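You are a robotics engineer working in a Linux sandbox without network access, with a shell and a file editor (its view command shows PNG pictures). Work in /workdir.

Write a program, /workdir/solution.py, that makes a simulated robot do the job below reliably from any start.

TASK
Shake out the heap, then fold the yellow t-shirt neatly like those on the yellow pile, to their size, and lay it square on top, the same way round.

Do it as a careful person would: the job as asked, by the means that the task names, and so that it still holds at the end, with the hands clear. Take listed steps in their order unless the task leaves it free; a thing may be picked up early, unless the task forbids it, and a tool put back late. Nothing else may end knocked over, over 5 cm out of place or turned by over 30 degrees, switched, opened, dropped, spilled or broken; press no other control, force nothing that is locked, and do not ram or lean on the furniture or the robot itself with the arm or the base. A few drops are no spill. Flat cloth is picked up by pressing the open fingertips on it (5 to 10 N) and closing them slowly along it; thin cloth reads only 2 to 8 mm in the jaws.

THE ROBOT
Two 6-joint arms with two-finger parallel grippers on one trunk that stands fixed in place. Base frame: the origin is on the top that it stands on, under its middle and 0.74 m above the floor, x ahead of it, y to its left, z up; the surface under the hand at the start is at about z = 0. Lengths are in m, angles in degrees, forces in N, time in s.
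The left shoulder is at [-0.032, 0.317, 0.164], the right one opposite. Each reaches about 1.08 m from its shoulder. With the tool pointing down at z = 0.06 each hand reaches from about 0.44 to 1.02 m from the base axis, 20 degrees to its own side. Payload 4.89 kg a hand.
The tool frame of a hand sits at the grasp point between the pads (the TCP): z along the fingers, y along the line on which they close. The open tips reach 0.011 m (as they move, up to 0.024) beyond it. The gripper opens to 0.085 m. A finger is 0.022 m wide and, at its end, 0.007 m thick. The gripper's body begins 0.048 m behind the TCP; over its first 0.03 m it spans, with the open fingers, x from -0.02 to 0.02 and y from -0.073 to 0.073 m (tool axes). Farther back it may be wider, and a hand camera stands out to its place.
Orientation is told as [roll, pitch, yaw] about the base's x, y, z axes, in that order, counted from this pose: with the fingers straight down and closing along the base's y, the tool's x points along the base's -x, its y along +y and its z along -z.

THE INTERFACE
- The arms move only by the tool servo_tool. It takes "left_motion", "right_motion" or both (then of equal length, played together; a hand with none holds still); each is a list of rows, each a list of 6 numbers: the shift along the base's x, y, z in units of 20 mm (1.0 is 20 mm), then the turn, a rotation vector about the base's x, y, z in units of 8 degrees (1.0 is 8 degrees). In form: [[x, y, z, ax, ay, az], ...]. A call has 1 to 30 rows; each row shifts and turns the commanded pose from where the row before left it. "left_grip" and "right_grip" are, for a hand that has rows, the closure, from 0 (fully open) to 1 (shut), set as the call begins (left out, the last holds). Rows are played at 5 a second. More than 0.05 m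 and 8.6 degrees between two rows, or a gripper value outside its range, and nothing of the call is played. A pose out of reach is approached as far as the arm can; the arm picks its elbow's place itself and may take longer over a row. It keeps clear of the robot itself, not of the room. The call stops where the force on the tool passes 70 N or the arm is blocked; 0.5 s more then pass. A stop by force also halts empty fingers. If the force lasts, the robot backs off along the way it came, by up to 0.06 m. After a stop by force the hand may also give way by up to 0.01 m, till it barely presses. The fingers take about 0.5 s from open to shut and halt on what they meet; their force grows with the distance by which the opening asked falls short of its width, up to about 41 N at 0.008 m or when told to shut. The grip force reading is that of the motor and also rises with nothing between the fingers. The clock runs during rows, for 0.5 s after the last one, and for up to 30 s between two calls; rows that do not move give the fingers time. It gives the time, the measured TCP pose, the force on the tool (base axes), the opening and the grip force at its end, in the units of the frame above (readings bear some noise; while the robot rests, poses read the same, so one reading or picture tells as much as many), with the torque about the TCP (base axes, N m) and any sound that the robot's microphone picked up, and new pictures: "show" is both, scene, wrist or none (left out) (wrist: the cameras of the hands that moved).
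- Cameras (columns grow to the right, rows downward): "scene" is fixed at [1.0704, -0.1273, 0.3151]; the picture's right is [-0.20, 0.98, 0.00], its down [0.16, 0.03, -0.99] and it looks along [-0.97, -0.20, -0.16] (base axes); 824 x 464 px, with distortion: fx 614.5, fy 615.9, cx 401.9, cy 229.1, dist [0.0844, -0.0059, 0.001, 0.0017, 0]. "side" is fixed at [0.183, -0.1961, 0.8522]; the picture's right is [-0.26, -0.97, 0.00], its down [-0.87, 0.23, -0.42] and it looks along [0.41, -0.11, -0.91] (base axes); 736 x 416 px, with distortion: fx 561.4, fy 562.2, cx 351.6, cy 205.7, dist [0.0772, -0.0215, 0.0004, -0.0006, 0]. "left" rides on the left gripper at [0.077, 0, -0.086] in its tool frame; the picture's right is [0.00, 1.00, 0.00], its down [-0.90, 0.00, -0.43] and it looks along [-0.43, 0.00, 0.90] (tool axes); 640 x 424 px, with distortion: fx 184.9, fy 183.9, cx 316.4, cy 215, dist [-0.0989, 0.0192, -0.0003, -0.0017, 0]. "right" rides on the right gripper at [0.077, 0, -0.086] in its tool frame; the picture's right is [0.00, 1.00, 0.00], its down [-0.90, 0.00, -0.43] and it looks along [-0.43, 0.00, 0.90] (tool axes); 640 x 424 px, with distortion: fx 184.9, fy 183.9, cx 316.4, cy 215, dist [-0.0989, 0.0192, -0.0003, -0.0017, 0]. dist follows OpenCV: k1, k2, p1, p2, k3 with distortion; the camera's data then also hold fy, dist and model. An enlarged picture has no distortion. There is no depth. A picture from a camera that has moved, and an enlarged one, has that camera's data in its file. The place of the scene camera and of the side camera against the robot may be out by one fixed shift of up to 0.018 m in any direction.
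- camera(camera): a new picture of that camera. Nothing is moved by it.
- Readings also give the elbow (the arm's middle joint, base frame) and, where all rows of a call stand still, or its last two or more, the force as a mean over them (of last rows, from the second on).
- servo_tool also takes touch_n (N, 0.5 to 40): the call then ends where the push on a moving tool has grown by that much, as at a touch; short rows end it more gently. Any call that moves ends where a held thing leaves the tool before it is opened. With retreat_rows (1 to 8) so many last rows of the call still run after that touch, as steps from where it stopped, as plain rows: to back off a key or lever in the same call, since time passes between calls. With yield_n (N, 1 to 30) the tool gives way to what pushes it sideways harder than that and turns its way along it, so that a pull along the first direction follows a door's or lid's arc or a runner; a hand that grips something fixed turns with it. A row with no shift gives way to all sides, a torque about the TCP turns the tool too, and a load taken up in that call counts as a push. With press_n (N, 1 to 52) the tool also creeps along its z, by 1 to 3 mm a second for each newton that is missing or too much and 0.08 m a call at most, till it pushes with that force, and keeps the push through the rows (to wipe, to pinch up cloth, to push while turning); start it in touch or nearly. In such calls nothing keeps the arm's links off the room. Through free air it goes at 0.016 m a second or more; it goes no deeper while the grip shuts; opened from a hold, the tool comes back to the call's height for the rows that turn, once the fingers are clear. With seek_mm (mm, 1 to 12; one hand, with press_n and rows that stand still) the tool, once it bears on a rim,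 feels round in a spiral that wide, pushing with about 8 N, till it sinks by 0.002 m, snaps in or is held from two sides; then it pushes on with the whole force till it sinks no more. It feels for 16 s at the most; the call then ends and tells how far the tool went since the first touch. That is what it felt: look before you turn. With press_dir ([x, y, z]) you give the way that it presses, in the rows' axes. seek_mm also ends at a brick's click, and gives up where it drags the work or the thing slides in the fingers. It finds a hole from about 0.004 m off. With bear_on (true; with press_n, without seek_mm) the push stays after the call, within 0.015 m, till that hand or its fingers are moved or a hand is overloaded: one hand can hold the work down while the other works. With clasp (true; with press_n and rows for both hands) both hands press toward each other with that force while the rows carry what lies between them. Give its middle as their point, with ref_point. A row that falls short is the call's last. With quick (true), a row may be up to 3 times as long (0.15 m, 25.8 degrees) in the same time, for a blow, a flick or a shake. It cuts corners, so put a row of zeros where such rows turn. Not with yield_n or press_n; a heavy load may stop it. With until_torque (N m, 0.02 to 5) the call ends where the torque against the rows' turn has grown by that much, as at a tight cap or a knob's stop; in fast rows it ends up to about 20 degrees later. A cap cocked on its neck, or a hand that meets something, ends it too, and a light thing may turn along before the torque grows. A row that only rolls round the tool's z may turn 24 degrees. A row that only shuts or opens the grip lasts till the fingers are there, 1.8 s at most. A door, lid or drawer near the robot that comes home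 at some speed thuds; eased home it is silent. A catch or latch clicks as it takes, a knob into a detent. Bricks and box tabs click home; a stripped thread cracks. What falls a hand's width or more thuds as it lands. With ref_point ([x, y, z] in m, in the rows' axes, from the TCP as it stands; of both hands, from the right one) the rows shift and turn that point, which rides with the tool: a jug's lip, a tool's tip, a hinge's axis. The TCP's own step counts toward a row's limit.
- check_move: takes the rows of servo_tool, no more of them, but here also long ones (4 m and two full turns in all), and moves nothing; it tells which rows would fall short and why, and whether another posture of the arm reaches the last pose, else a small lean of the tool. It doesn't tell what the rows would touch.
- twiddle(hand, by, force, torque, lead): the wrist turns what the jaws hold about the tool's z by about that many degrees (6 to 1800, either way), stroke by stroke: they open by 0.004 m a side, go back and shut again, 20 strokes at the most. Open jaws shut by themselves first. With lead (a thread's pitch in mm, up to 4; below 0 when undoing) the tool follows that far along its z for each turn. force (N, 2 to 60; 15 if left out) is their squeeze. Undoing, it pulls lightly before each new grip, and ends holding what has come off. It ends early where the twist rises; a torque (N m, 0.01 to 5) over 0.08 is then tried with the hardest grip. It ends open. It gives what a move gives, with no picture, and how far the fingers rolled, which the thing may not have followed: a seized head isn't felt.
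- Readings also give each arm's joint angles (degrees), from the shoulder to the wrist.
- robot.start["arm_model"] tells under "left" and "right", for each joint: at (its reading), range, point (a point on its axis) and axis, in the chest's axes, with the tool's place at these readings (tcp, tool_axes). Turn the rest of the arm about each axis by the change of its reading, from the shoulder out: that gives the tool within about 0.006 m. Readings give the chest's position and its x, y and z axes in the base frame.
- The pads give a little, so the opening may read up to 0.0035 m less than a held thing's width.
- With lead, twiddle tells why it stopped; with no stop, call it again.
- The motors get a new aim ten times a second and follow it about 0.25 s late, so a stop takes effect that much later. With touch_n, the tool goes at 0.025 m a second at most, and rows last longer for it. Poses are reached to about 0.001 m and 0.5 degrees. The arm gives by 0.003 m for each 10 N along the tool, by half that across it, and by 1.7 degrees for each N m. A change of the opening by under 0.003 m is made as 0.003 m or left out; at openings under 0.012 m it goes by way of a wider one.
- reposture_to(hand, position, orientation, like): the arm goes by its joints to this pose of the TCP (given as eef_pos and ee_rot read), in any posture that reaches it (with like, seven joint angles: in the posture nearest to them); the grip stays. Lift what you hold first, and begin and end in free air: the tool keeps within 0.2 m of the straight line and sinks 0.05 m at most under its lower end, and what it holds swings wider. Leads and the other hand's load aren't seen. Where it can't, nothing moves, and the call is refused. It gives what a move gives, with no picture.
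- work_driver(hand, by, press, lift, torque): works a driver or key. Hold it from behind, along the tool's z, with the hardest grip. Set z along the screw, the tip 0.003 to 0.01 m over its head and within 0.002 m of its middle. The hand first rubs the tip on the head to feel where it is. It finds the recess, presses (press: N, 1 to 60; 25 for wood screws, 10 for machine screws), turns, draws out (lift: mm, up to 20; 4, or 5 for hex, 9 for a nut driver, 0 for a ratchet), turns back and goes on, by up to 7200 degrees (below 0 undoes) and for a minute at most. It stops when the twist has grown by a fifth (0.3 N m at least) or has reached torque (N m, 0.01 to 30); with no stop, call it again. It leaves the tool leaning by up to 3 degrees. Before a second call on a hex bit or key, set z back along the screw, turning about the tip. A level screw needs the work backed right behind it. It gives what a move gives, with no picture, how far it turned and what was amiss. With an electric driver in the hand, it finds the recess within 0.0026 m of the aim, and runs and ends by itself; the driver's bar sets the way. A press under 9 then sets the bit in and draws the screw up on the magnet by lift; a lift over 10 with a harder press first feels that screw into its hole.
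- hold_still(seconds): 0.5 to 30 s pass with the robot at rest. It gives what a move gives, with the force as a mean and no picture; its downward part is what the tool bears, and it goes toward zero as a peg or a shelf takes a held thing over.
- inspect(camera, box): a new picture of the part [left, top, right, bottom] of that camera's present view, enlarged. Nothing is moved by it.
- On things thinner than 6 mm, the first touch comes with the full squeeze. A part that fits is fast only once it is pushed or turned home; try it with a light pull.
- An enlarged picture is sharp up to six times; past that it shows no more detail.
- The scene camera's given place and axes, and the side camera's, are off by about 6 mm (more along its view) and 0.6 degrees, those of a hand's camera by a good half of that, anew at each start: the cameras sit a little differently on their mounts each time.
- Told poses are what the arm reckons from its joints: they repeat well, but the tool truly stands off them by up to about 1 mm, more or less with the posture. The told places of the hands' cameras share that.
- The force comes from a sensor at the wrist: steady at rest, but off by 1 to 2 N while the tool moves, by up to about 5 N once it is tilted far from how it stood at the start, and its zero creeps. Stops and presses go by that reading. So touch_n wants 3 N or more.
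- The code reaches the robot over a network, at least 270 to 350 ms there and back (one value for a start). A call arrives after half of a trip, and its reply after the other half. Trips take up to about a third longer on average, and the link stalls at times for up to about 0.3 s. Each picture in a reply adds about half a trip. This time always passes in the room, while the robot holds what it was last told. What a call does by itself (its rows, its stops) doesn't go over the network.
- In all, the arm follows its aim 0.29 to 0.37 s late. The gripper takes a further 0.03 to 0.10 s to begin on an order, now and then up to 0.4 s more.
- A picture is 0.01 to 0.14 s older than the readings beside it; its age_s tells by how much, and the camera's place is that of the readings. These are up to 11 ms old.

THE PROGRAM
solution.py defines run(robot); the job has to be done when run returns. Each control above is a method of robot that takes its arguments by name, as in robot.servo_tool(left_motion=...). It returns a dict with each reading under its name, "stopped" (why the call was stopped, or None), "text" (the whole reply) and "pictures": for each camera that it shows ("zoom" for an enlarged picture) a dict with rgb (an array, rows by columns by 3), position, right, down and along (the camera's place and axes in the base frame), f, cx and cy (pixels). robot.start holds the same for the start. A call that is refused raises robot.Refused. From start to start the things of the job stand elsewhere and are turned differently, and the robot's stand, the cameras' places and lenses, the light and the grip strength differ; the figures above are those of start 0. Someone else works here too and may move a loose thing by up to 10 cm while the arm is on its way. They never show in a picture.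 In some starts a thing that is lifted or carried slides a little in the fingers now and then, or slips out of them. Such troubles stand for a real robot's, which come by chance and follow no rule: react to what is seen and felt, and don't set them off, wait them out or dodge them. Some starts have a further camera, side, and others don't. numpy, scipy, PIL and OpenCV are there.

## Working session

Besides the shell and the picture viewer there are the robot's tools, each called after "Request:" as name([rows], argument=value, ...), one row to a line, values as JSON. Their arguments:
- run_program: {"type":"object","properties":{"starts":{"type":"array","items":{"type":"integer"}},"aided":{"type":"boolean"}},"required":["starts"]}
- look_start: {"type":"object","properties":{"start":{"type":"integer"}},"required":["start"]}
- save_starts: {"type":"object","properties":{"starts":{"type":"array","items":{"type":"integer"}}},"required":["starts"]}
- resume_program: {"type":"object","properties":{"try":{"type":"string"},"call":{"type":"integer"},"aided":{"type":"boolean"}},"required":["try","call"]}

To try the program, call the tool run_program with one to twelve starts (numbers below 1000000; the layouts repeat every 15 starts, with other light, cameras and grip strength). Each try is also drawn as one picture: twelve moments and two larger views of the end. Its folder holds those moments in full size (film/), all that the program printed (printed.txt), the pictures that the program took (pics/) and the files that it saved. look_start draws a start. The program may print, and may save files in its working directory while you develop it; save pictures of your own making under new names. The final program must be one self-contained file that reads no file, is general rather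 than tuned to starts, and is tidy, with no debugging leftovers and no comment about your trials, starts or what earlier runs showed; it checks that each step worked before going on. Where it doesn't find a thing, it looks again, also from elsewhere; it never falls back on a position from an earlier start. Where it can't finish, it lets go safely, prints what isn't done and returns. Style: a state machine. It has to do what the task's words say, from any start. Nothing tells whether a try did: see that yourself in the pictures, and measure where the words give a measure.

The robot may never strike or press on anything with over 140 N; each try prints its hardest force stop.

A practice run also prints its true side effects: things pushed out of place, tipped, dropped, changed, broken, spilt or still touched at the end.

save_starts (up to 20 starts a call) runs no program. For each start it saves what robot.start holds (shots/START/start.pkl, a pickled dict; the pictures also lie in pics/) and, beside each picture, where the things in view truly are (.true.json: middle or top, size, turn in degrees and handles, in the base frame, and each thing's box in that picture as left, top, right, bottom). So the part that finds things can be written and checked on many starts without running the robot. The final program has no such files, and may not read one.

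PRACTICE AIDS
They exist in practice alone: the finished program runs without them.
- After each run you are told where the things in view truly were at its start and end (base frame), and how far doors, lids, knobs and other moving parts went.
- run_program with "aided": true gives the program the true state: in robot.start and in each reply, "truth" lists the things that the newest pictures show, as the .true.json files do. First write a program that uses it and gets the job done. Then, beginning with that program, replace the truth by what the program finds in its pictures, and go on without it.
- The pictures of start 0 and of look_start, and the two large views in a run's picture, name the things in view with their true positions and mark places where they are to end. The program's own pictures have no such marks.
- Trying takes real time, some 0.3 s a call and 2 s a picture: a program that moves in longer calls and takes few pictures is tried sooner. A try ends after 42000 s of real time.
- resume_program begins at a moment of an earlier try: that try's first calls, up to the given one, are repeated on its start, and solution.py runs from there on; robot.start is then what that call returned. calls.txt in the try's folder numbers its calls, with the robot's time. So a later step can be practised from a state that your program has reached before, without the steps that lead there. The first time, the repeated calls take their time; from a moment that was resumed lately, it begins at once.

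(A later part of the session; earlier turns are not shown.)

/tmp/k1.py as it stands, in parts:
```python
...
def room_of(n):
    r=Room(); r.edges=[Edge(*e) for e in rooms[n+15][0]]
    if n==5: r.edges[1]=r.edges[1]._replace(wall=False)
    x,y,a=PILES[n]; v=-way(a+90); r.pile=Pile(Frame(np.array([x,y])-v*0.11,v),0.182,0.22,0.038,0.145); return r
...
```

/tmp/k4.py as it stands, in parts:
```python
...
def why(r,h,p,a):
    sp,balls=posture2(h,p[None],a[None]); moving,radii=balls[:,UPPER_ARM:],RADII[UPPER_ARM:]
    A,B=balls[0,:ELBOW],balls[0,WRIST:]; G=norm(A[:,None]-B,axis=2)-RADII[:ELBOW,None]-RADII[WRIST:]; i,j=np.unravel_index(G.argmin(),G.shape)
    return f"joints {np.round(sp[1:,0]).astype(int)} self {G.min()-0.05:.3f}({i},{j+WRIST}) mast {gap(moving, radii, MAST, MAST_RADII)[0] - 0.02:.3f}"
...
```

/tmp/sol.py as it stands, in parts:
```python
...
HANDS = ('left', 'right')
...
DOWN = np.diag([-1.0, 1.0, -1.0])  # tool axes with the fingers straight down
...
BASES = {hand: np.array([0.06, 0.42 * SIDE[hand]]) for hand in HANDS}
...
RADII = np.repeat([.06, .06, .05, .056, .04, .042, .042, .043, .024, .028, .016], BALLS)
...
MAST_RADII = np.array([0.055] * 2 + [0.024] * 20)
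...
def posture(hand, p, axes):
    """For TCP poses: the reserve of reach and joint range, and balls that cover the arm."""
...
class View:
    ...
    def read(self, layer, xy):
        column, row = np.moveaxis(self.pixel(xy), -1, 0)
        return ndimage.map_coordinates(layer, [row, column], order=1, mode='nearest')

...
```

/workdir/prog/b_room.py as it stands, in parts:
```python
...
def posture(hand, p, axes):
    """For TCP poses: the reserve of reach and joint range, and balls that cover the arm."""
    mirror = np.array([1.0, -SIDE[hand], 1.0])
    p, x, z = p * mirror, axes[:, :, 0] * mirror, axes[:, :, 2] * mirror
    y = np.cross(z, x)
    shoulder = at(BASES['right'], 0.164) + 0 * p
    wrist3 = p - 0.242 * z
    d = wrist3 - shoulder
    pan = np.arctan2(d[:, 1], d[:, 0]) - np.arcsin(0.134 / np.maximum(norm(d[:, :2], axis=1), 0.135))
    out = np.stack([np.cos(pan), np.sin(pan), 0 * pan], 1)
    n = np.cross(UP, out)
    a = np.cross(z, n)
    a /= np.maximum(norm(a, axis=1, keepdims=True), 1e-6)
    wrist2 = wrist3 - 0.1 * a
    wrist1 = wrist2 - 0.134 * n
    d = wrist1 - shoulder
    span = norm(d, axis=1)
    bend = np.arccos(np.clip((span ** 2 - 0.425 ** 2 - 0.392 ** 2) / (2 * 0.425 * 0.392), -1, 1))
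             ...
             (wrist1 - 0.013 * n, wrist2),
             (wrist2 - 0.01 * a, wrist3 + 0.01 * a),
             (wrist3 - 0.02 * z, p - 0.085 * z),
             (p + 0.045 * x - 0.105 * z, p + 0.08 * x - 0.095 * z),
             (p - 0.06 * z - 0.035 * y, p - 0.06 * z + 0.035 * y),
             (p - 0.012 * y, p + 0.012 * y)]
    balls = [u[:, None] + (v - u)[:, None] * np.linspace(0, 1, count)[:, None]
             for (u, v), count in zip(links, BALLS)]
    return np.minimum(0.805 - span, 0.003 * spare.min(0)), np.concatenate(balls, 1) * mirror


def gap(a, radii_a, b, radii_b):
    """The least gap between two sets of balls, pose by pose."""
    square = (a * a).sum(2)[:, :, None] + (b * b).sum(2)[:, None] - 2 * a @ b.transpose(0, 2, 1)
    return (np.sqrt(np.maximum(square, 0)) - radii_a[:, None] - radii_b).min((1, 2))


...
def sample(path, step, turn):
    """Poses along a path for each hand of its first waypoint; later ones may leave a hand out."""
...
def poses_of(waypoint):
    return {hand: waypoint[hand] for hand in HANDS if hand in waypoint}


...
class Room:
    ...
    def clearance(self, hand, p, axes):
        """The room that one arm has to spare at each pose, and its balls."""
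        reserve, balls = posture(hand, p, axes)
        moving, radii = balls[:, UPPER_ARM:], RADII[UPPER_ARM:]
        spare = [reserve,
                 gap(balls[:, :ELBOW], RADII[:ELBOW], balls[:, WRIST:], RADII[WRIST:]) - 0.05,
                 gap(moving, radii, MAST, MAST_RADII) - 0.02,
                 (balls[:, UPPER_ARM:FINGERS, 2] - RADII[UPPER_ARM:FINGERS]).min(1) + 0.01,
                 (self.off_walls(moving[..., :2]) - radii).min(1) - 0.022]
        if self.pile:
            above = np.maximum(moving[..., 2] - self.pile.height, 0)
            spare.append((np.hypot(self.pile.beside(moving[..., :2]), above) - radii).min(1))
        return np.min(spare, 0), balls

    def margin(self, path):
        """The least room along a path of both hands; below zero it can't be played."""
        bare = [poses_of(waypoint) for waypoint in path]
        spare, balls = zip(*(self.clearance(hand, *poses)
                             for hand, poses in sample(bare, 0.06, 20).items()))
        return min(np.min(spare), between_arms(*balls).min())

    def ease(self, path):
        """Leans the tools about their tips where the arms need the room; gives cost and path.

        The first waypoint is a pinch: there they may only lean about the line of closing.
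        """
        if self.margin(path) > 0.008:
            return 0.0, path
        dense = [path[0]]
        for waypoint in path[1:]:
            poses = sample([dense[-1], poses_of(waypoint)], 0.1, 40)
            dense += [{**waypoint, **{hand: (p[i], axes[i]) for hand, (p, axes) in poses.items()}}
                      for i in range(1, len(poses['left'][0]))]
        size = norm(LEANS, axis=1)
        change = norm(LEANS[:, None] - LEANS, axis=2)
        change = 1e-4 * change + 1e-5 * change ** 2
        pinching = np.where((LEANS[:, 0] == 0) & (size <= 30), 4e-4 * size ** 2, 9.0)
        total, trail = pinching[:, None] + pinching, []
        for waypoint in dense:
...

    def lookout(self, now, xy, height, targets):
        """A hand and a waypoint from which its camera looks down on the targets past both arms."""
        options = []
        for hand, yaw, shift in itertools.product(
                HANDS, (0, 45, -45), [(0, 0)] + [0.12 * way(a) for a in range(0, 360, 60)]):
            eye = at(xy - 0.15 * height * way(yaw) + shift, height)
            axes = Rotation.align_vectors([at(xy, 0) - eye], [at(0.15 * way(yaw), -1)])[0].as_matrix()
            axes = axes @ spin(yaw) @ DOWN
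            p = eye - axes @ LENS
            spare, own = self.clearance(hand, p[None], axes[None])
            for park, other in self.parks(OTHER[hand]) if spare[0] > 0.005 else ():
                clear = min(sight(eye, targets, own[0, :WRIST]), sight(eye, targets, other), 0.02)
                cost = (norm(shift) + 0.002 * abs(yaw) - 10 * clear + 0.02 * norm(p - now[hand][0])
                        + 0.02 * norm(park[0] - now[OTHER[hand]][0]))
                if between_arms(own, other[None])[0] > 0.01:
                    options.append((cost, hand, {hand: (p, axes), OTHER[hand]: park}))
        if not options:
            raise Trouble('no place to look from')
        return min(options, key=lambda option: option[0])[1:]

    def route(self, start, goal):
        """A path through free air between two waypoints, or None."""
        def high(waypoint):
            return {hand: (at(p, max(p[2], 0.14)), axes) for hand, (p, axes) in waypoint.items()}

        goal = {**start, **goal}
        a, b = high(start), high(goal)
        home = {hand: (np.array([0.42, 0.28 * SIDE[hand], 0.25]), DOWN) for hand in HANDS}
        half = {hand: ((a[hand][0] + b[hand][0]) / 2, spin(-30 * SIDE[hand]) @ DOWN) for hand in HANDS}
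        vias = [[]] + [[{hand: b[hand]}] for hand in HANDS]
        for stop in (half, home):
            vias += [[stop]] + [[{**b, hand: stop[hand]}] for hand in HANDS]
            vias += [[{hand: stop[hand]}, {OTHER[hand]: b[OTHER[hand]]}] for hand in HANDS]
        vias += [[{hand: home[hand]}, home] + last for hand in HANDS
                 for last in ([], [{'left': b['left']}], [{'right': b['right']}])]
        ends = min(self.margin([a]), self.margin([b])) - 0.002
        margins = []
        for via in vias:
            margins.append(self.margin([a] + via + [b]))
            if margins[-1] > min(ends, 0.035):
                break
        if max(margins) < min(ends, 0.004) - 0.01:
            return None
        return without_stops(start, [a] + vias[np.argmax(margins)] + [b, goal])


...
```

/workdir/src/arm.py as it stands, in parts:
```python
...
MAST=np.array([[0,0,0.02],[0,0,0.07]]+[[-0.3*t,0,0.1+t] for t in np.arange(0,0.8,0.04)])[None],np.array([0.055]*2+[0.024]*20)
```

```bash
cd /workdir; cat /tmp/h1.py; ls runs | tail -14; cat tools/m10.py
```

```text
import re,sys,ast,numpy as np,glob
def parse(line):
    m=re.match(r"#(\d+) t=([\d.]+) (.*?) ?l=(\[.*?\]) (\[.*?\]) w=([\d.]+) F=(\[.*?\]) r=(\[.*?\]) (\[.*?\]) w=([\d.]+) F=(\[.*?\])",line)
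    if m: return dict(n=int(m[1]),t=float(m[2]),l=np.array(eval(m[4])),lr=eval(m[5]),lw=float(m[6]),lF=eval(m[7]),r=np.array(eval(m[8])),rr=eval(m[9]),rw=float(m[10]),rF=eval(m[11]))
def truth(line):
    if "TRUTH {'name': 'yellow" in line:
        try: return ast.literal_eval(line.strip()[6:])
        except Exception: return None
if __name__=='__main__':
  for d in sys.argv[1:]:
    L=open(f'runs/{d}/log.txt').read().split('\n')
    try: a=next(i for i,l in enumerate(L) if l.startswith('== FOLD_HALF')); b=next(i for i,l in enumerate(L) if l.startswith('== STACK'))
    except StopIteration: continue
    t0=[truth(l) for l in L[:a] if truth(l)][-1]
    calls=[parse(l) for l in L[a:b] if parse(l)]
    e=next((i for i,l in enumerate(L) if i>b and l.startswith('==')),len(L))
    t1=next(truth(l) for l in L[b:] if truth(l))
    sc=[parse(l) for l in L[b:e] if parse(l)]
    neck=np.array(t0['neck'][:2]); hem=np.array(t0['own_corners'])[:2,:2]; v=hem.mean(0)-neck; v/=np.linalg.norm(v)
    pin=next(c for c in calls if c['lw']<0.02); k=calls.index(pin)
    V=lambda p:np.round((np.array(p)[...,:2]-neck)@v,3)
    sp=next((c for c in sc if c['lw']<0.02),None)
    print(d[-3:],'hem0',V(hem),'pinch',V(pin['l']),V(pin['r']),pin['lr'],pin['rr'],'w',pin['lw'],pin['rw'],'end',V(calls[k+1]['l']),'hem1',V(np.array(t1['own_corners'])[:2]),'neck1',V(t1['neck']),'far',V(t1['corners']).max(),V(t1['corners']).min(),'| stack pinch',sp and (V(sp['l']),sp['lw'],sp['rw']))
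    tt=[truth(l) for l in L[e:] if truth(l)]
    if tt:
        c=np.array(tt[0]['corners'])[:,:2]; print('       on pile',np.round([np.linalg.norm(c[1]-c[0]),np.linalg.norm(c[2]-c[1])],3),'top',tt[0].get('top_z'))
022_start155
023_start155
024_start165
024_start166
024_start167
024_start168
024_start169
024_start170
024_start171
024_start172
024_start174
024_start176
024_start178
024_start179
import sys,glob,re;sys.path.insert(0,'tools')
from geo import *
# usage: m10.py out run... : packet on table, pile before, pile after (by call numbers in the log)
out=sys.argv[1]; rows=[]; res=0.0012
for d in sys.argv[2:]:
    L=open(f'runs/{d}/log.txt').read()
    m=re.search(r'^pile \[([-\d.]+), ([-\d.]+)\]',L,re.M); c=np.array([float(m[1]),float(m[2])])
    ins=[(mm.start()) for mm in re.finditer(r'^#\d+ inspect',L,re.M)]
    fs=sorted(glob.glob(f'runs/{d}/pics/*_zoom.png'))
    ims=[]
    for key,z in (('   packet',0.012),('   check',0.06)):
        k=L.find(key)
        if k<0: ims.append(np.zeros((266,250,3),np.uint8)); continue
        p=loadpic(fs[sum(i<k for i in ins)-1]); cc=c
        if z<0.05:
            t=re.findall(r"'yellow t-shirt','centre': \[([-\d.]+),([-\d.]+)",L[:k]); cc=np.array(t[-1],float) if t else np.array(p['position'][:2])+(0.08,0)
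        im=ortho(p,cc[0]-0.16,cc[0]+0.17,cc[1]-0.15,cc[1]+0.16,res,z)[:266,:250].copy()
        cv2.putText(im,d[4:].replace('start',''),(2,12),0,.45,(255,0,0)); ims.append(im)
    rows.append(np.hstack(ims))
while len(rows)%3: rows.append(0*rows[0])
Image.fromarray(np.vstack([np.hstack(rows[i:i+3]) for i in range(0,len(rows),3)])).save(out)
```

```bash
cd /workdir; python /tmp/h1.py 024_start{166,167,168,169,170,171,172,174,176,178,179} 021_start{154,159,161,163}; for s in 166 167 168 169 170 171 172 174 176 178 179; do echo $s; grep -m1 "^pile " runs/024_start$s/log.txt; grep -m1 "TRUTH.*pile\|TRUTH.*folded" runs/024_start$s/log.txt; grep -m1 "packet" runs/024_start$s/log.txt; grep -m1 "   check" runs/024_start$s/log.txt; done
```

```text
166 hem0 [0.424 0.422] pinch 0.393 0.4 [0, 0, -88] [-1, 0, 92] w 0.0049 0.0049 end 0.089 hem1 [0.102 0.092] neck1 0.015 far 0.24 0.003 | stack pinch (np.float64(0.047), 0.0059, 0.0073)
       on pile [0.154 0.161] top 0.084
167 hem0 [0.417 0.423] pinch 0.414 0.412 [0, 0, -99] [0, 0, 81] w 0.0041 0.0041 end 0.089 hem1 [0.072 0.07 ] neck1 0.016 far 0.249 0.024 | stack pinch (np.float64(0.052), 0.0041, 0.0071)
       on pile [0.157 0.151] top 0.084
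168 hem0 [0.424 0.417] pinch 0.39 0.387 [0, 0, -86] [0, 0, 93] w 0.0032 0.0036 end 0.081 hem1 [0.111 0.095] neck1 0.01 far 0.227 0.014 | stack pinch (np.float64(0.038), 0.0052, 0.0064)
       on pile [0.178 0.195] top 0.076
169 hem0 [0.417 0.413] pinch 0.4 0.401 [1, 0, -89] [0, 0, 91] w 0.0043 0.0051 end 0.073 hem1 [0.042 0.047] neck1 0.012 far 0.228 0.018 | stack pinch (np.float64(0.04), 0.0047, 0.0059)
       on pile [0.172 0.195] top 0.082
170 hem0 [0.423 0.417] pinch 0.406 0.409 [0, 0, -85] [0, 0, 95] w 0.0055 0.0039 end 0.066 hem1 [0.029 0.042] neck1 0.009 far 0.234 0.007 | stack pinch (np.float64(0.033), 0.0086, 0.0074)
       on pile [0.186 0.181] top 0.081
171 hem0 [0.421 0.416] pinch 0.415 0.422 [0, 0, -85] [-1, 0, 95] w 0.0033 0.0036 end 0.079 hem1 [0.07  0.075] neck1 0.016 far 0.245 0.013 | stack pinch (np.float64(0.047), 0.0069, 0.0069)
       on pile [0.191 0.2  ] top 0.074
172 hem0 [0.415 0.424] pinch 0.402 0.4 [0, 0, -94] [0, 0, 86] w 0.0048 0.0045 end 0.066 hem1 [0.037 0.065] neck1 0.01 far 0.224 0.021 | stack pinch (np.float64(0.035), 0.0075, 0.0048)
       on pile [0.221 0.069] top 0.135
174 hem0 [0.426 0.422] pinch 0.412 0.414 [0, 0, -91] [-1, 0, 89] w 0.0039 0.0045 end 0.054 hem1 [0.038 0.031] neck1 0.013 far 0.229 0.018 | stack pinch (np.float64(0.041), 0.0072, 0.0081)
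       on pile [0.178 0.205] top 0.079
176 hem0 [0.415 0.416] pinch 0.41 0.412 [0, 0, -83] [0, 0, 97] w 0.0035 0.0041 end 0.085 hem1 [0.064 0.073] neck1 0.012 far 0.248 0.019 | stack pinch (np.float64(0.042), 0.0049, 0.0061)
       on pile [0.316 0.373] top 0.058
178 hem0 [0.421 0.417] pinch 0.4 0.406 [0, 0, -86] [0, 0, 94] w 0.0061 0.0061 end 0.08 hem1 [0.08 0.05] neck1 0.006 far 0.238 0.002 | stack pinch (np.float64(0.034), 0.007, 0.0077)
       on pile [0.214 0.168] top 0.092
179 hem0 [0.422 0.415] pinch 0.397 0.398 [0, 0, -89] [0, 0, 91] w 0.0048 0.0044 end 0.086 hem1 [0.11  0.058] neck1 0.009 far 0.235 0.01 | stack pinch (np.float64(0.043), 0.0068, 0.0064)
       on pile [0.172 0.2  ] top 0.088
154 hem0 [0.425 0.415] pinch 0.397 0.394 [0, 0, -91] [-1, 0, 89] w 0.0043 0.0065 end 0.041 hem1 [0.066 0.004] neck1 0.006 far 0.209 0.005 | stack pinch (np.float64(0.035), 0.0079, 0.0108)
       on pile [0.181 0.201] top 0.083
159 hem0 [0.418 0.422] pinch 0.41 0.409 [0, 0, -94] [0, 0, 86] w 0.0045 0.0064 end 0.022 hem1 [ 0.016 -0.002] neck1 -0.0 far 0.208 0.003 | stack pinch (np.float64(0.018), 0.0096, 0.008)
       on pile [0.205 0.163] top 0.087
161 hem0 [0.422 0.416] pinch 0.414 0.418 [0, 0, -92] [0, 0, 88] w 0.0032 0.0041 end 0.02 hem1 [0.003 0.009] neck1 0.012 far 0.218 0.007 | stack pinch (np.float64(0.026), 0.008, 0.0056)
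       on pile [0.177 0.208] top 0.079
163 hem0 [0.419 0.41 ] pinch 0.408 0.408 [0, 0, -92] [-1, 0, 88] w 0.0064 0.0039 end 0.027 hem1 [-0.002  0.011] neck1 0.009 far 0.211 0.002 | stack pinch (np.float64(0.024), 0.0087, 0.0103)
       on pile [0.188 0.172] top 0.088
166
pile [0.1516, -0.2244] 161.5651 0.1815 0.2176 0.0299
   TRUTH {'name': 'folded yellow t-shirt','centre': [0.154,-0.226,0.031],'size': [0.189,0.229,0.021],'yaw': -109.0,'tilt': 0,'foot_top_z': [0.021,0.042]}
   packet 0.234 [0.174, 0.18, 0.182, 0.182, 0.184] 0.9212
   check [0.0093, -0.0455, 0.0811, -0.0063] 0.0249 0.0867 0.1456 0.7452 1.5083
167
pile [0.1187, -0.2414] 173.211 0.1904 0.2248 0.0232
   TRUTH {'name': 'folded yellow t-shirt','centre': [0.12,-0.236,0.031],'size': [0.189,0.229,0.021],'yaw': -96.0,'tilt': 0,'foot_top_z': [0.021,0.042]}
   packet 0.2453 [0.184, 0.187, 0.189, 0.192, 0.193] 0.9333
   check [-0.0113, -0.0677, 0.0563, -0.0732] -0.0137 0.0507 0.1509 0.8354 1.2617
168
pile [0.1283, -0.1736] -178.3153 0.1775 0.213 0.0329
   TRUTH {'name': 'folded yellow t-shirt','centre': [0.135,-0.177,0.031],'size': [0.189,0.229,0.021],'yaw': -88.0,'tilt': 0,'foot_top_z': [0.021,0.042]}
   packet 0.231 [0.175, 0.179, 0.18, 0.183, 0.181] 0.922
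   check [-0.0095, -0.0121, 0.026, -0.0017] -0.0165 0.1323 0.1417 0.8651 1.11
169
pile [0.1542, -0.1938] 180.0 0.178 0.216 0.037
   TRUTH {'name': 'folded yellow t-shirt','centre': [0.158,-0.193,0.031],'size': [0.189,0.229,0.021],'yaw': -91.0,'tilt': 0,'foot_top_z': [0.021,0.042]}
   packet 0.2333 [0.175, 0.177, 0.179, 0.177, 0.179] 0.9357
   check [-0.002, 0.006, 0.004, 0.002] 0.0006 0.1424 0.1438 0.9427 1.19
170
pile [0.1187, -0.1902] 173.6598 0.1721 0.2069 0.0465
   TRUTH {'name': 'folded yellow t-shirt','centre': [0.121,-0.191,0.031],'size': [0.189,0.229,0.021],'yaw': -97.0,'tilt': 0,'foot_top_z': [0.021,0.042]}
   packet 0.2357 [0.169, 0.178, 0.177, 0.179, 0.179] 0.914
   check [0.0022, 0.0052, 0.006, 0.0015] 0.0113 0.1396 0.1381 0.9216 1.0467
171
pile [0.1398, -0.1894] -165.9637 0.1834 0.2212 0.0364
   TRUTH {'name': 'folded yellow t-shirt','centre': [0.145,-0.188,0.031],'size': [0.189,0.229,0.021],'yaw': -76.0,'tilt': 0,'foot_top_z': [0.021,0.042]}
   packet 0.2543 [0.179, 0.192, 0.19, 0.19, 0.191] 0.9301
   check [-0.0143, -0.0104, 0.039, 0.0046] 0.0077 0.122 0.147 0.8336 1.2283
172
pile [0.0154, -0.1755] 167.7352 0.1799 0.2163 0.0404
   TRUTH {'name': 'folded yellow t-shirt','centre': [0.024,-0.176,0.031],'size': [0.189,0.229,0.021],'yaw': -103.0,'tilt': 0,'foot_top_z': [0.021,0.042]}
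   packet 0.232 [0.185, 0.187, 0.185, 0.185, 0.19] 0.9434
174
pile [0.1257, -0.1914] 178.0251 0.1781 0.2149 0.0435
   TRUTH {'name': 'folded yellow t-shirt','centre': [0.131,-0.193,0.031],'size': [0.189,0.229,0.021],'yaw': -93.0,'tilt': 0,'foot_top_z': [0.021,0.042]}
   packet 0.2347 [0.177, 0.181, 0.183, 0.183, 0.182] 0.9313
   check [-0.0119, 0.0037, 0.0007, 0.0051] -0.0098 0.1474 0.1426 0.9152 1.1783
176
pile [0.1384, -0.1837] -173.1572 0.1854 0.223 0.0305
   TRUTH {'name': 'folded yellow t-shirt','centre': [0.143,-0.185,0.031],'size': [0.189,0.229,0.021],'yaw': -84.0,'tilt': 0,'foot_top_z': [0.021,0.042]}
   packet 0.2527 [0.19, 0.195, 0.193, 0.19, 0.19] 0.9295
178
pile [0.1425, -0.1907] 164.5388 0.1824 0.22 0.0295
   TRUTH {'name': 'folded yellow t-shirt','centre': [0.146,-0.188,0.031],'size': [0.189,0.229,0.021],'yaw': -106.0,'tilt': 0,'foot_top_z': [0.021,0.042]}
   packet 0.2417 [0.172, 0.185, 0.182, 0.182, 0.183] 0.9204
   check [-0.0289, -0.0111, -0.0056, -0.0028] -0.0061 0.1255 0.1464 0.8915 1.1983
179
pile [0.1372, -0.1726] 180.0 0.176 0.214 0.0348
   TRUTH {'name': 'folded yellow t-shirt','centre': [0.137,-0.176,0.031],'size': [0.189,0.229,0.021],'yaw': -91.0,'tilt': 0,'foot_top_z': [0.021,0.042]}
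   packet 0.2437 [0.177, 0.183, 0.182, 0.181, 0.184] 0.924
   check [-0.019, -0.011, 0.009, -0.003] -0.0053 0.1195 0.1424 0.8682 1.0633
```

```bash
cd /workdir; cat /tmp/k4.py; ls runs | head -40; ls shots | head -30; cat shots/0/pics/*side.true.json 2>/dev/null | head -80
```

```text
import sys,inspect
exec(open('/tmp/k1.py').read().split("if __name__")[0])
src=open('/tmp/sol.py').read(); a=src.index('def posture'); b=src.index('def gap')
exec(src[a:b].replace('def posture','def posture2').replace("return np.minimum(0.805 - span, 0.003 * spare.min(0)),","return np.r_[[0.805-span],spare],"))
def why(r,h,p,a):
    sp,balls=posture2(h,p[None],a[None]); moving,radii=balls[:,UPPER_ARM:],RADII[UPPER_ARM:]
    A,B=balls[0,:ELBOW],balls[0,WRIST:]; G=norm(A[:,None]-B,axis=2)-RADII[:ELBOW,None]-RADII[WRIST:]; i,j=np.unravel_index(G.argmin(),G.shape)
    return f"joints {np.round(sp[1:,0]).astype(int)} self {G.min()-0.05:.3f}({i},{j+WRIST}) mast {gap(moving, radii, MAST, MAST_RADII)[0] - 0.02:.3f}"
if __name__=='__main__':
  for n in map(int,sys.argv[1:]):
    r=room_of(n); pile=r.pile; d=-pile.frame.v
    for v,z in ((0.243,0.197),(0.188,0.152),(0.148,0.124),(0.107,0.096)):
        for tilt,s in ((0,0),(15,0),(0,30),(15,30),(0,45),(-15,-30)):
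            pts=pile.frame(np.array([0.068,-0.068]),v); left=pile.frame.u
            w={h:pose(p,z,lean(d,tilt)@lean(left,s)@jaws(g*d)) for h,p,g in zip(HANDS,pts,(1,-1))}
            bl=[posture(h,w[h][0][None],w[h][1][None])[1] for h in HANDS]
            print(n,v,tilt,s,'R',why(r,'right',*w['right']),'| L',why(r,'left',*w['left'])[-10:],f'between {between_arms(*bl)[0]:.3f}')
003_start9
004_start9
005_start10
005_start11
005_start12
005_start9
006_start10
006_start11
006_start12
006_start13
006_start5
006_start9
007_start1
007_start10
007_start11
007_start12
007_start13
007_start14
007_start3
007_start4
007_start5
007_start7
007_start8
007_start9
008_start14
009_start14
010_start14
011_start14
012_start14
013_start14
014_start14
015_start10
015_start11
015_start12
015_start13
015_start14
015_start3
015_start4
015_start9
016_start15
0
1
10
100
1000
1001
1005
101
102
11
12
13
14
15
16
17
18
2
3
30
31
4
45
46
5
50001
50002
6
60
7
{"time_s": 0.0, "things": [{"name": "yellow t-shirt", "centre": [0.493, -0.418, 0.032], "corners": [[0.553, -0.312, 0.004], [0.496, -0.305, 0.004], [0.406, -0.511, 0.008], [0.494, -0.527, 0.002]], "top_z": 0.111, "own_corners": [[0.456, -0.348, 0.002], [0.493, -0.41, 0.001], [0.424, -0.504, 0.001], [0.54, -0.336, 0.001]], "lies_open": 0.21, "neck": [0.507, -0.504, 0.005], "box": [367, 165, 517, 277]}, {"name": "folded yellow t-shirt", "centre": [0.188, 0.1, 0.031], "size": [0.189, 0.229, 0.021], "yaw": 132.0, "tilt": 0, "foot_top_z": [0.021, 0.042]}, {"name": "folded yellow t-shirt", "centre": [0.181, 0.093, 0.01], "size": [0.189, 0.229, 0.021], "yaw": 129.0, "tilt": 0, "foot_top_z": [-0.002, 0.022]}]}
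```

```bash
cd /workdir; grep -n "TEXT" -B3 -A3 runs/024_start172/log.txt | grep -v TRUTH | cut -c1-330 | head -40;  grep -n "TEXT" -B3 -A3 runs/024_start176/log.txt | grep -v TRUTH | cut -c1-330| head -30; ls runs | sed -n 40,80p | tr '\n' ' '; grep -l "would fall short" runs/*/log.txt runs/*/printed.txt
```

```text
199-#59 t=178.3  l=[0.02,-0.048,0.281] [-12,26,-105] w=0.0069 F=[1,0,1] r=[0.014,-0.186,0.283] [12,-23,76] w=0.0045 F=[0,0,-1]
200:   TEXT ["right hand out of reach, approached as far as the arm can: row 21 (row 21: the arm can't take that pose from this posture; short by 0.019 m and 3.0 degrees)"]
201-!! TROUBLE Trouble('the left arm fell short')
204-#60 t=179.4  l=[0.01,-0.053,0.28] [-13,28,-106] w=0.0069 F=[1,0,1] r=[0.012,-0.185,0.282] [12,-23,76] w=0.0045 F=[0,1,-2]
205:   TEXT ["right hand out of reach, approached as far as the arm can: row 1 (row 1: the arm can't take that pose from this posture; short by 0.02 m and 3.0 degrees)"]
208-#61 t=181.2  l=[0.012,-0.062,0.296] [-13,28,-106] w=0.0315 F=[1,1,1] r=[0.012,-0.185,0.284] [12,-23,76] w=0.0324 F=[0,1,-2]
209:   TEXT ["right hand out of reach, approached as far as the arm can: row 3 (row 3: the arm can't take that pose from this posture; short by 0.016 m and 0.0 degrees)"]
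210-== STACK 181.2
212-#62 t=184.9  l=[0.263,0.012,0.453] [0,0,0] w=0.0852 F=[0,0,0] r=[0.421,-0.099,0.28] [0,0,0] w=0.0324 F=[0,0,0]
228-#69 t=202.9  l=[-0.007,-0.117,0.255] [9,8,-84] w=0.0035 F=[0,0,0] r=[0.006,-0.248,0.239] [-12,-12,97] w=0.0035 F=[-2,1,-1]
229:   TEXT ["left hand out of reach, approached as far as the arm can: row 4 (row 4: the arm would meet the robot's body; short by 0.012 m and 4.0 degrees)"]
230-!! TROUBLE Trouble('the left arm fell short')
233-#70 t=204.1  l=[-0.007,-0.117,0.255] [9,8,-84] w=0.0035 F=[0,0,0] r=[0.006,-0.249,0.233] [-14,-13,97] w=0.0035 F=[-2,2,-1]
234:   TEXT ["left hand out of reach, approached as far as the arm can: row 1 (row 1: the arm would meet the robot's body; short by 0.013 m and 5.0 degrees)"]
237-#71 t=206.2  l=[-0.012,-0.122,0.314] [9,8,-84] w=0.0316 F=[0,0,0] r=[-0.001,-0.258,0.292] [-14,-14,97] w=0.0316 F=[-2,1,-1]
016_start15 016_start16 016_start17 016_start18 016_start19 016_start20 016_start21 016_start22 016_start23 016_start24 016_start25 016_start26 017_start27 017_start28 017_start29 017_start30 017_start32 017_start37 017_start45 017_start47 017_start52 017_start60 017_start67 017_start75 018_start11 019_start9 020_start14 021_start150 021_start151 021_start152 021_start153 021_start154 021_start155 021_start156 021_start157 021_start159 021_start161 021_start163 021_start164 022_start155 023_start155 runs/011_start14/log.txt
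```

```bash
cd /workdir; cat > /tmp/q1.py <<'E'
import sys; sys.argv=['x']
exec(open('/tmp/k4.py').read().split("\nif __name__")[0])
def P(p,r): return np.array(p),Rotation.from_euler('xyz',r,degrees=True).as_matrix()@DOWN
r=room_of(7)
p,a=P([0.012,-0.185,0.282],[12,-23,76]); w=p-0.242*a[:,2]; print(norm(w[:2]-BASES['right']), why(r,'right',p,a))
r=room_of(11)
p,a=P([-0.007,-0.117,0.255],[9,8,-84]); print(why(r,'left',p,a))
b=posture('left',p[None],a[None])[1][0]; G=norm(b[:,None]-MAST[0],axis=2)-RADII[:,None]-MAST_RADII; print(G.min(1).round(3))
E
python /tmp/q1.py; tail -30 runs/011_start14/log.txt | cut -c1-420; cat src/arm.py
```

```text
0.13481886496676024 joints [144  30 112  39 103] self 0.016(5,43) mast 0.131
joints [ 73  70 148  56 162] self 0.240(13,30) mast -0.000
[0.31  0.312 0.324 0.312 0.312 0.318 0.325 0.328 0.315 0.302 0.291 0.28
 0.27  0.262 0.319 0.291 0.269 0.254 0.324 0.278 0.234 0.195 0.163 0.139
 0.129 0.135 0.152 0.107 0.064 0.026 0.02  0.063 0.114 0.108 0.099 0.09
 0.082 0.073 0.055 0.023 0.096 0.083 0.078 0.088 0.082]
right [0.4, -0.3, 0.4] [-0.47135, 0.53215, -0.42181, -0.00517, 0.08322, -0.02698] 'every row is in reach'
left [0.4, 0.3, 0.4] [-0.17901, -0.83353, 0.05948, -0.02803, -0.11402, 0.14872] 'every row is in reach'
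right [0.4, -0.3, 0.4] [0.01683, 0.94649, -0.00675, 0.0334, -0.02803, 0.22675] 'right hand would fall short: row 30 (row 30: the arm would meet the other arm; short by 0.014 m and 1.0 degrees; no clear posture reaches the last pose from here; it does with the tool turned by [9.0, 12.0, 2.0] degrees about the base axes)'
left [0.4, 0.3, 0.4] [-0.24984, 0.16758, -0.59746, 0.0101, 0.00985, 0.3118] "left hand would fall short: row 29, 30 (row 29: the arm would meet the robot's body; short by 0.009 m and 2.0 degrees; no clear posture reaches the last pose from here; it does with the tool turned by [-7.0, 13.0, 1.0] degrees about the base axes)"
right [0.4, -0.3, 0.4] [-0.51873, 0.21852, -0.30451, -0.03757, 0.03859, -0.20068] 'every row is in reach'
left [0.4, 0.3, 0.4] [-0.64351, -0.57416, -0.28939, 0.09264, -0.06258, 0.13742] "left hand would fall short: row 29, 30 (row 29: the arm would meet the robot's body; short by 0.007 m and 1.0 degrees; no clear posture reaches the last pose from here; it does with the tool turned by [5.0, 26.0, 13.0] degrees about the base axes)"
right [0.4, -0.3, 0.4] [-0.43711, 0.39581, -0.28769, 0.07572, 0.05743, 0.04412] 'every row is in reach'
left [0.4, 0.3, 0.4] [-0.21542, -0.78038, -0.30901, -0.08752, -0.02161, -0.06996] 'every row is in reach'
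right [0.4, -0.3, 0.4] [0.08031, 0.82668, -0.04853, -0.0439, 0.08219, 0.31225] 'right hand would fall short: row 29, 30 (row 29: joint 3 at its end (1 is at the shoulder); short by 0.018 m and 3.0 degrees; no clear posture reaches the last pose from here; it does with the tool turned by [29.0, -8.0, -2.0] degrees about the base axes)'
clock: 2.4
left_eef_pos: [0.3989, 0.2993, 0.3999]
left_ee_rot: [0.1, 0.1, 0.1]
left_force: [-0.2, 0.3, 0.4]
left_moment: [-0.04, 0.01, 0.0]
left_grip_width: 0.0852
left_finger_force: 0.1
left_joint angles: [-2.2, -20.5, 0.0, 98.8, 78.1, 90.1, -2.1]
left_elbow: [-0.0891, 0.407, 0.5619]
right_eef_pos: [0.3995, -0.2999, 0.4002]
right_ee_rot: [0.3, -0.1, -0.1]
right_force: [0.1, 0.6, 0.4]
right_moment: [-0.09, 0.0, -0.02]
right_grip_width: 0.0852
right_finger_force: 0.1
right_joint angles: [-2.5, -20.7, 0.0, 98.9, 78.3, 89.7, -2.5]
right_elbow: [-0.0899, -0.4059, 0.5618]
left joints allow a turn about the tool's z of: [170.0, -170.0]
right joints allow a turn about the tool's z of: [170.0, -170.0]
chest position: [0.0001, -0.0, 0.164]
chest axes: [[1.0, -0.0001, 0.0], [0.0001, 1.0, 0.0], [0.0, 0.0, 1.0]]
SIDE={'left':1.,'right':-1.}
def chain(hand,p,R):
    """Joint angles and link points of an arm for tool poses p (n,3), R (n,3,3)."""
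    m=np.array([1.,-SIDE[hand],1.]); p=p*m; x=R[:,:,0]*m; z=R[:,:,2]*m; y=np.cross(z,x)
    S=np.array([0.06,-0.42,0.164]); W3=p-0.242*z; d=W3-S; r=np.maximum(np.hypot(d[:,0],d[:,1]),0.1341)
    q1=np.arctan2(d[:,1],d[:,0])-np.arcsin(0.134/r); o=0*q1
    f=np.stack([np.cos(q1),np.sin(q1),o],1); n=np.stack([-f[:,1],f[:,0],o],1); up=np.array([0,0,1.])
    a=np.cross(z,n); a/=np.maximum(np.linalg.norm(a,axis=1,keepdims=True),1e-6)
    W2=W3-0.1*a; W1=W2-0.134*n
    rho=((W1-S)*f).sum(1); h=(W1-S)[:,2]; L=np.hypot(rho,h)
    q3=np.arccos(np.clip((L*L-0.425**2-0.392**2)/(2*0.425*0.392),-1,1))
    q2=np.arctan2(rho,h)-np.arccos(np.clip((L*L+0.425**2-0.392**2)/(2*L*0.425),-1,1))
    E=S+0.425*(np.sin(q2)[:,None]*f+np.cos(q2)[:,None]*up)
    q4=q2+q3+np.arctan2(a[:,2],(a*f).sum(1)); q5=np.arccos(np.clip((z*n).sum(1),-1,1))
    q6=np.arctan2(-(y*a).sum(1),-(x*a).sum(1))
    S=S+0*n
    caps=[(S-0.12*up,S+0.02*up,.06,3),(S+0.06*n,S+0.158*n,.06,3),(S+0.138*n,E+0.138*n,.05,8),(E+0.027*n,E+0.147*n,.056,3),
          (E+0.007*n,W1+0.007*n,.04,8),(W1-0.013*n,W1+0.134*n,.042,4),(W2-0.01*a,W3+0.01*a,.042,3),(W3-0.02*z,p-0.085*z,.043,5),
          (p-0.06*z-0.035*y,p-0.06*z+0.035*y,.028,3),(p-0.012*y,p+0.012*y,.016,2),(p+0.045*x-0.105*z,p+0.08*x-0.095*z,.024,2)]
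    c=np.concatenate([u[:,None]+(v-u)[:,None]*np.linspace(0,1,k)[:,None] for u,v,_,k in caps],1)*m
    return np.degrees(np.stack([q1,q2,q3,q4,q5,q6],1)),L,c,np.concatenate([[w]*k for _,_,w,k in caps])
def gap(c1,r1,c2,r2): return (np.linalg.norm(c1[:,:,None]-c2[:,None],axis=3)-r1[:,None]-r2).min((1,2))
MAST=np.array([[0,0,0.02],[0,0,0.07]]+[[-0.3*t,0,0.1+t] for t in np.arange(0,0.8,0.04)])[None],np.array([0.055]*2+[0.024]*20)
```

```bash
cd /workdir; rm -rf prog_v2; cp -r prog prog_v2; python - <<'E'
import re
s=open('prog/b_room.py').read()
s=s.replace("""    pan = np.arctan2(d[:, 1], d[:, 0]) - np.arcsin(0.134 / np.maximum(norm(d[:, :2], axis=1), 0.135))
""","""    radius = norm(d[:, :2], axis=1)
    pan = np.arctan2(d[:, 1], d[:, 0]) - np.arcsin(0.134 / np.maximum(radius, 0.135))
""")
s=s.replace("""    return np.minimum(0.805 - span, 0.003 * spare.min(0)), np.concatenate(balls, 1) * mirror
""","""    reserve = np.min([0.805 - span, radius - 0.145, 0.003 * spare.min(0)], 0)
    return reserve, np.concatenate(balls, 1) * mirror
""")
s=s.replace("gap(moving, radii, MAST, MAST_RADII) - 0.02,","gap(moving, radii, MAST, MAST_RADII) - 0.022,")
s=s.replace("- radii).min(1) - 0.022]","- radii).min(1) - 0.016]")
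s=s.replace("sample(bare, 0.06, 20)","sample(bare, 0.04, 10)")
s=s.replace("sample([dense[-1], poses_of(waypoint)], 0.1, 40)","sample([dense[-1], poses_of(waypoint)], 0.07, 30)")
a=s.index("    def lookout("); b=s.index("    def route(")
s=s[:a]+'''    def lookouts(self, now, xy, height, hands=HANDS, yaws=(0, 45, -45)):
        """Hands and waypoints from which a camera looks down on a point, the best first.

        Its view of a ring round the point, half as wide as it is high, is to pass both arms.
        """
'''+s[a:b].split('"""\n',1)[1]+s[b:]
open('prog/b_room.py','w').write(s)
E
grep -n "def lookouts" -A26 prog/b_room.py; for s in runs/02[14]_start*; do echo $s $(grep -o "'folded yellow t-shirt','centre': \[[^]]*\]" $s/log.txt | uniq | wc -l); done; for s in 169 170 174; do grep "TRUTH {'name': 'yellow" runs/024_start$s/log.txt | grep -o "'top_z': [0-9.]*" | cut -d' ' -f2 | tail -12 | tr '\n' ' '; echo; done
```

```text
237:    def lookouts(self, now, xy, height, hands=HANDS, yaws=(0, 45, -45)):
238-        """Hands and waypoints from which a camera looks down on a point, the best first.
239-
240-        Its view of a ring round the point, half as wide as it is high, is to pass both arms.
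241-        """
242-        options = []
243-        for hand, yaw, shift in itertools.product(
244-                HANDS, (0, 45, -45), [(0, 0)] + [0.12 * way(a) for a in range(0, 360, 60)]):
245-            eye = at(xy - 0.15 * height * way(yaw) + shift, height)
246-            axes = Rotation.align_vectors([at(xy, 0) - eye], [at(0.15 * way(yaw), -1)])[0].as_matrix()
247-            axes = axes @ spin(yaw) @ DOWN
248-            p = eye - axes @ LENS
249-            spare, own = self.clearance(hand, p[None], axes[None])
250-            for park, other in self.parks(OTHER[hand]) if spare[0] > 0.005 else ():
251-                clear = min(sight(eye, targets, own[0, :WRIST]), sight(eye, targets, other), 0.02)
252-                cost = (norm(shift) + 0.002 * abs(yaw) - 10 * clear + 0.02 * norm(p - now[hand][0])
253-                        + 0.02 * norm(park[0] - now[OTHER[hand]][0]))
254-                if between_arms(own, other[None])[0] > 0.01:
255-                    options.append((cost, hand, {hand: (p, axes), OTHER[hand]: park}))
256-        if not options:
257-            raise Trouble('no place to look from')
258-        return min(options, key=lambda option: option[0])[1:]
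259-
260-    def route(self, start, goal):
261-        """A path through free air between two waypoints, or None."""
262-        def high(waypoint):
263-            return {hand: (at(p, max(p[2], 0.14)), axes) for hand, (p, axes) in waypoint.items()}
runs/021_start150 0
runs/021_start151 1
runs/021_start152 1
runs/021_start153 1
runs/021_start154 1
runs/021_start155 1
runs/021_start156 1
runs/021_start157 3
runs/021_start159 1
runs/021_start161 1
runs/021_start163 1
runs/021_start164 1
runs/024_start165 1
runs/024_start166 2
runs/024_start167 15
runs/024_start168 1
runs/024_start169 1
runs/024_start170 1
runs/024_start171 1
runs/024_start172 1
runs/024_start174 1
runs/024_start176 1
runs/024_start178 1
runs/024_start179 1
0.041 0.041 0.041 0.038 0.04 0.115 0.284 0.099 0.1 0.082 0.082 0.082 
0.043 0.043 0.043 0.04 0.037 0.113 0.289 0.106 0.081 0.081 0.081 0.081 
0.044 0.044 0.044 0.039 0.039 0.121 0.29 0.099 0.096 0.079 0.079 0.079 
```

```bash
cd /workdir; ls runs/024_start174 runs/024_start174/film; python - <<'E'
from PIL import Image
import glob
for s in (174,169,170):
    fs=sorted(glob.glob(f'runs/024_start{s}/film/*')); print(fs[-3:],[Image.open(f).size for f in fs[-3:]])
E
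```

```text
runs/024_start174:
calls.txt
film
film.png
log.txt
pics
printed.txt
solution.py

runs/024_start174/film:
00_0s.png
01_19s.png
02_36s.png
03_47s.png
04_59s.png
05_70s.png
06_89s.png
07_103s.png
08_116s.png
09_129s.png
10_159s.png
11_175s.png
['runs/024_start174/film/09_129s.png', 'runs/024_start174/film/10_159s.png', 'runs/024_start174/film/11_175s.png'] [(640, 400), (640, 400), (640, 400)]
['runs/024_start169/film/09_160s.png', 'runs/024_start169/film/10_182s.png', 'runs/024_start169/film/11_212s.png'] [(640, 400), (640, 400), (640, 400)]
['runs/024_start170/film/09_133s.png', 'runs/024_start170/film/10_163s.png', 'runs/024_start170/film/11_179s.png'] [(640, 400), (640, 400), (640, 400)]
```

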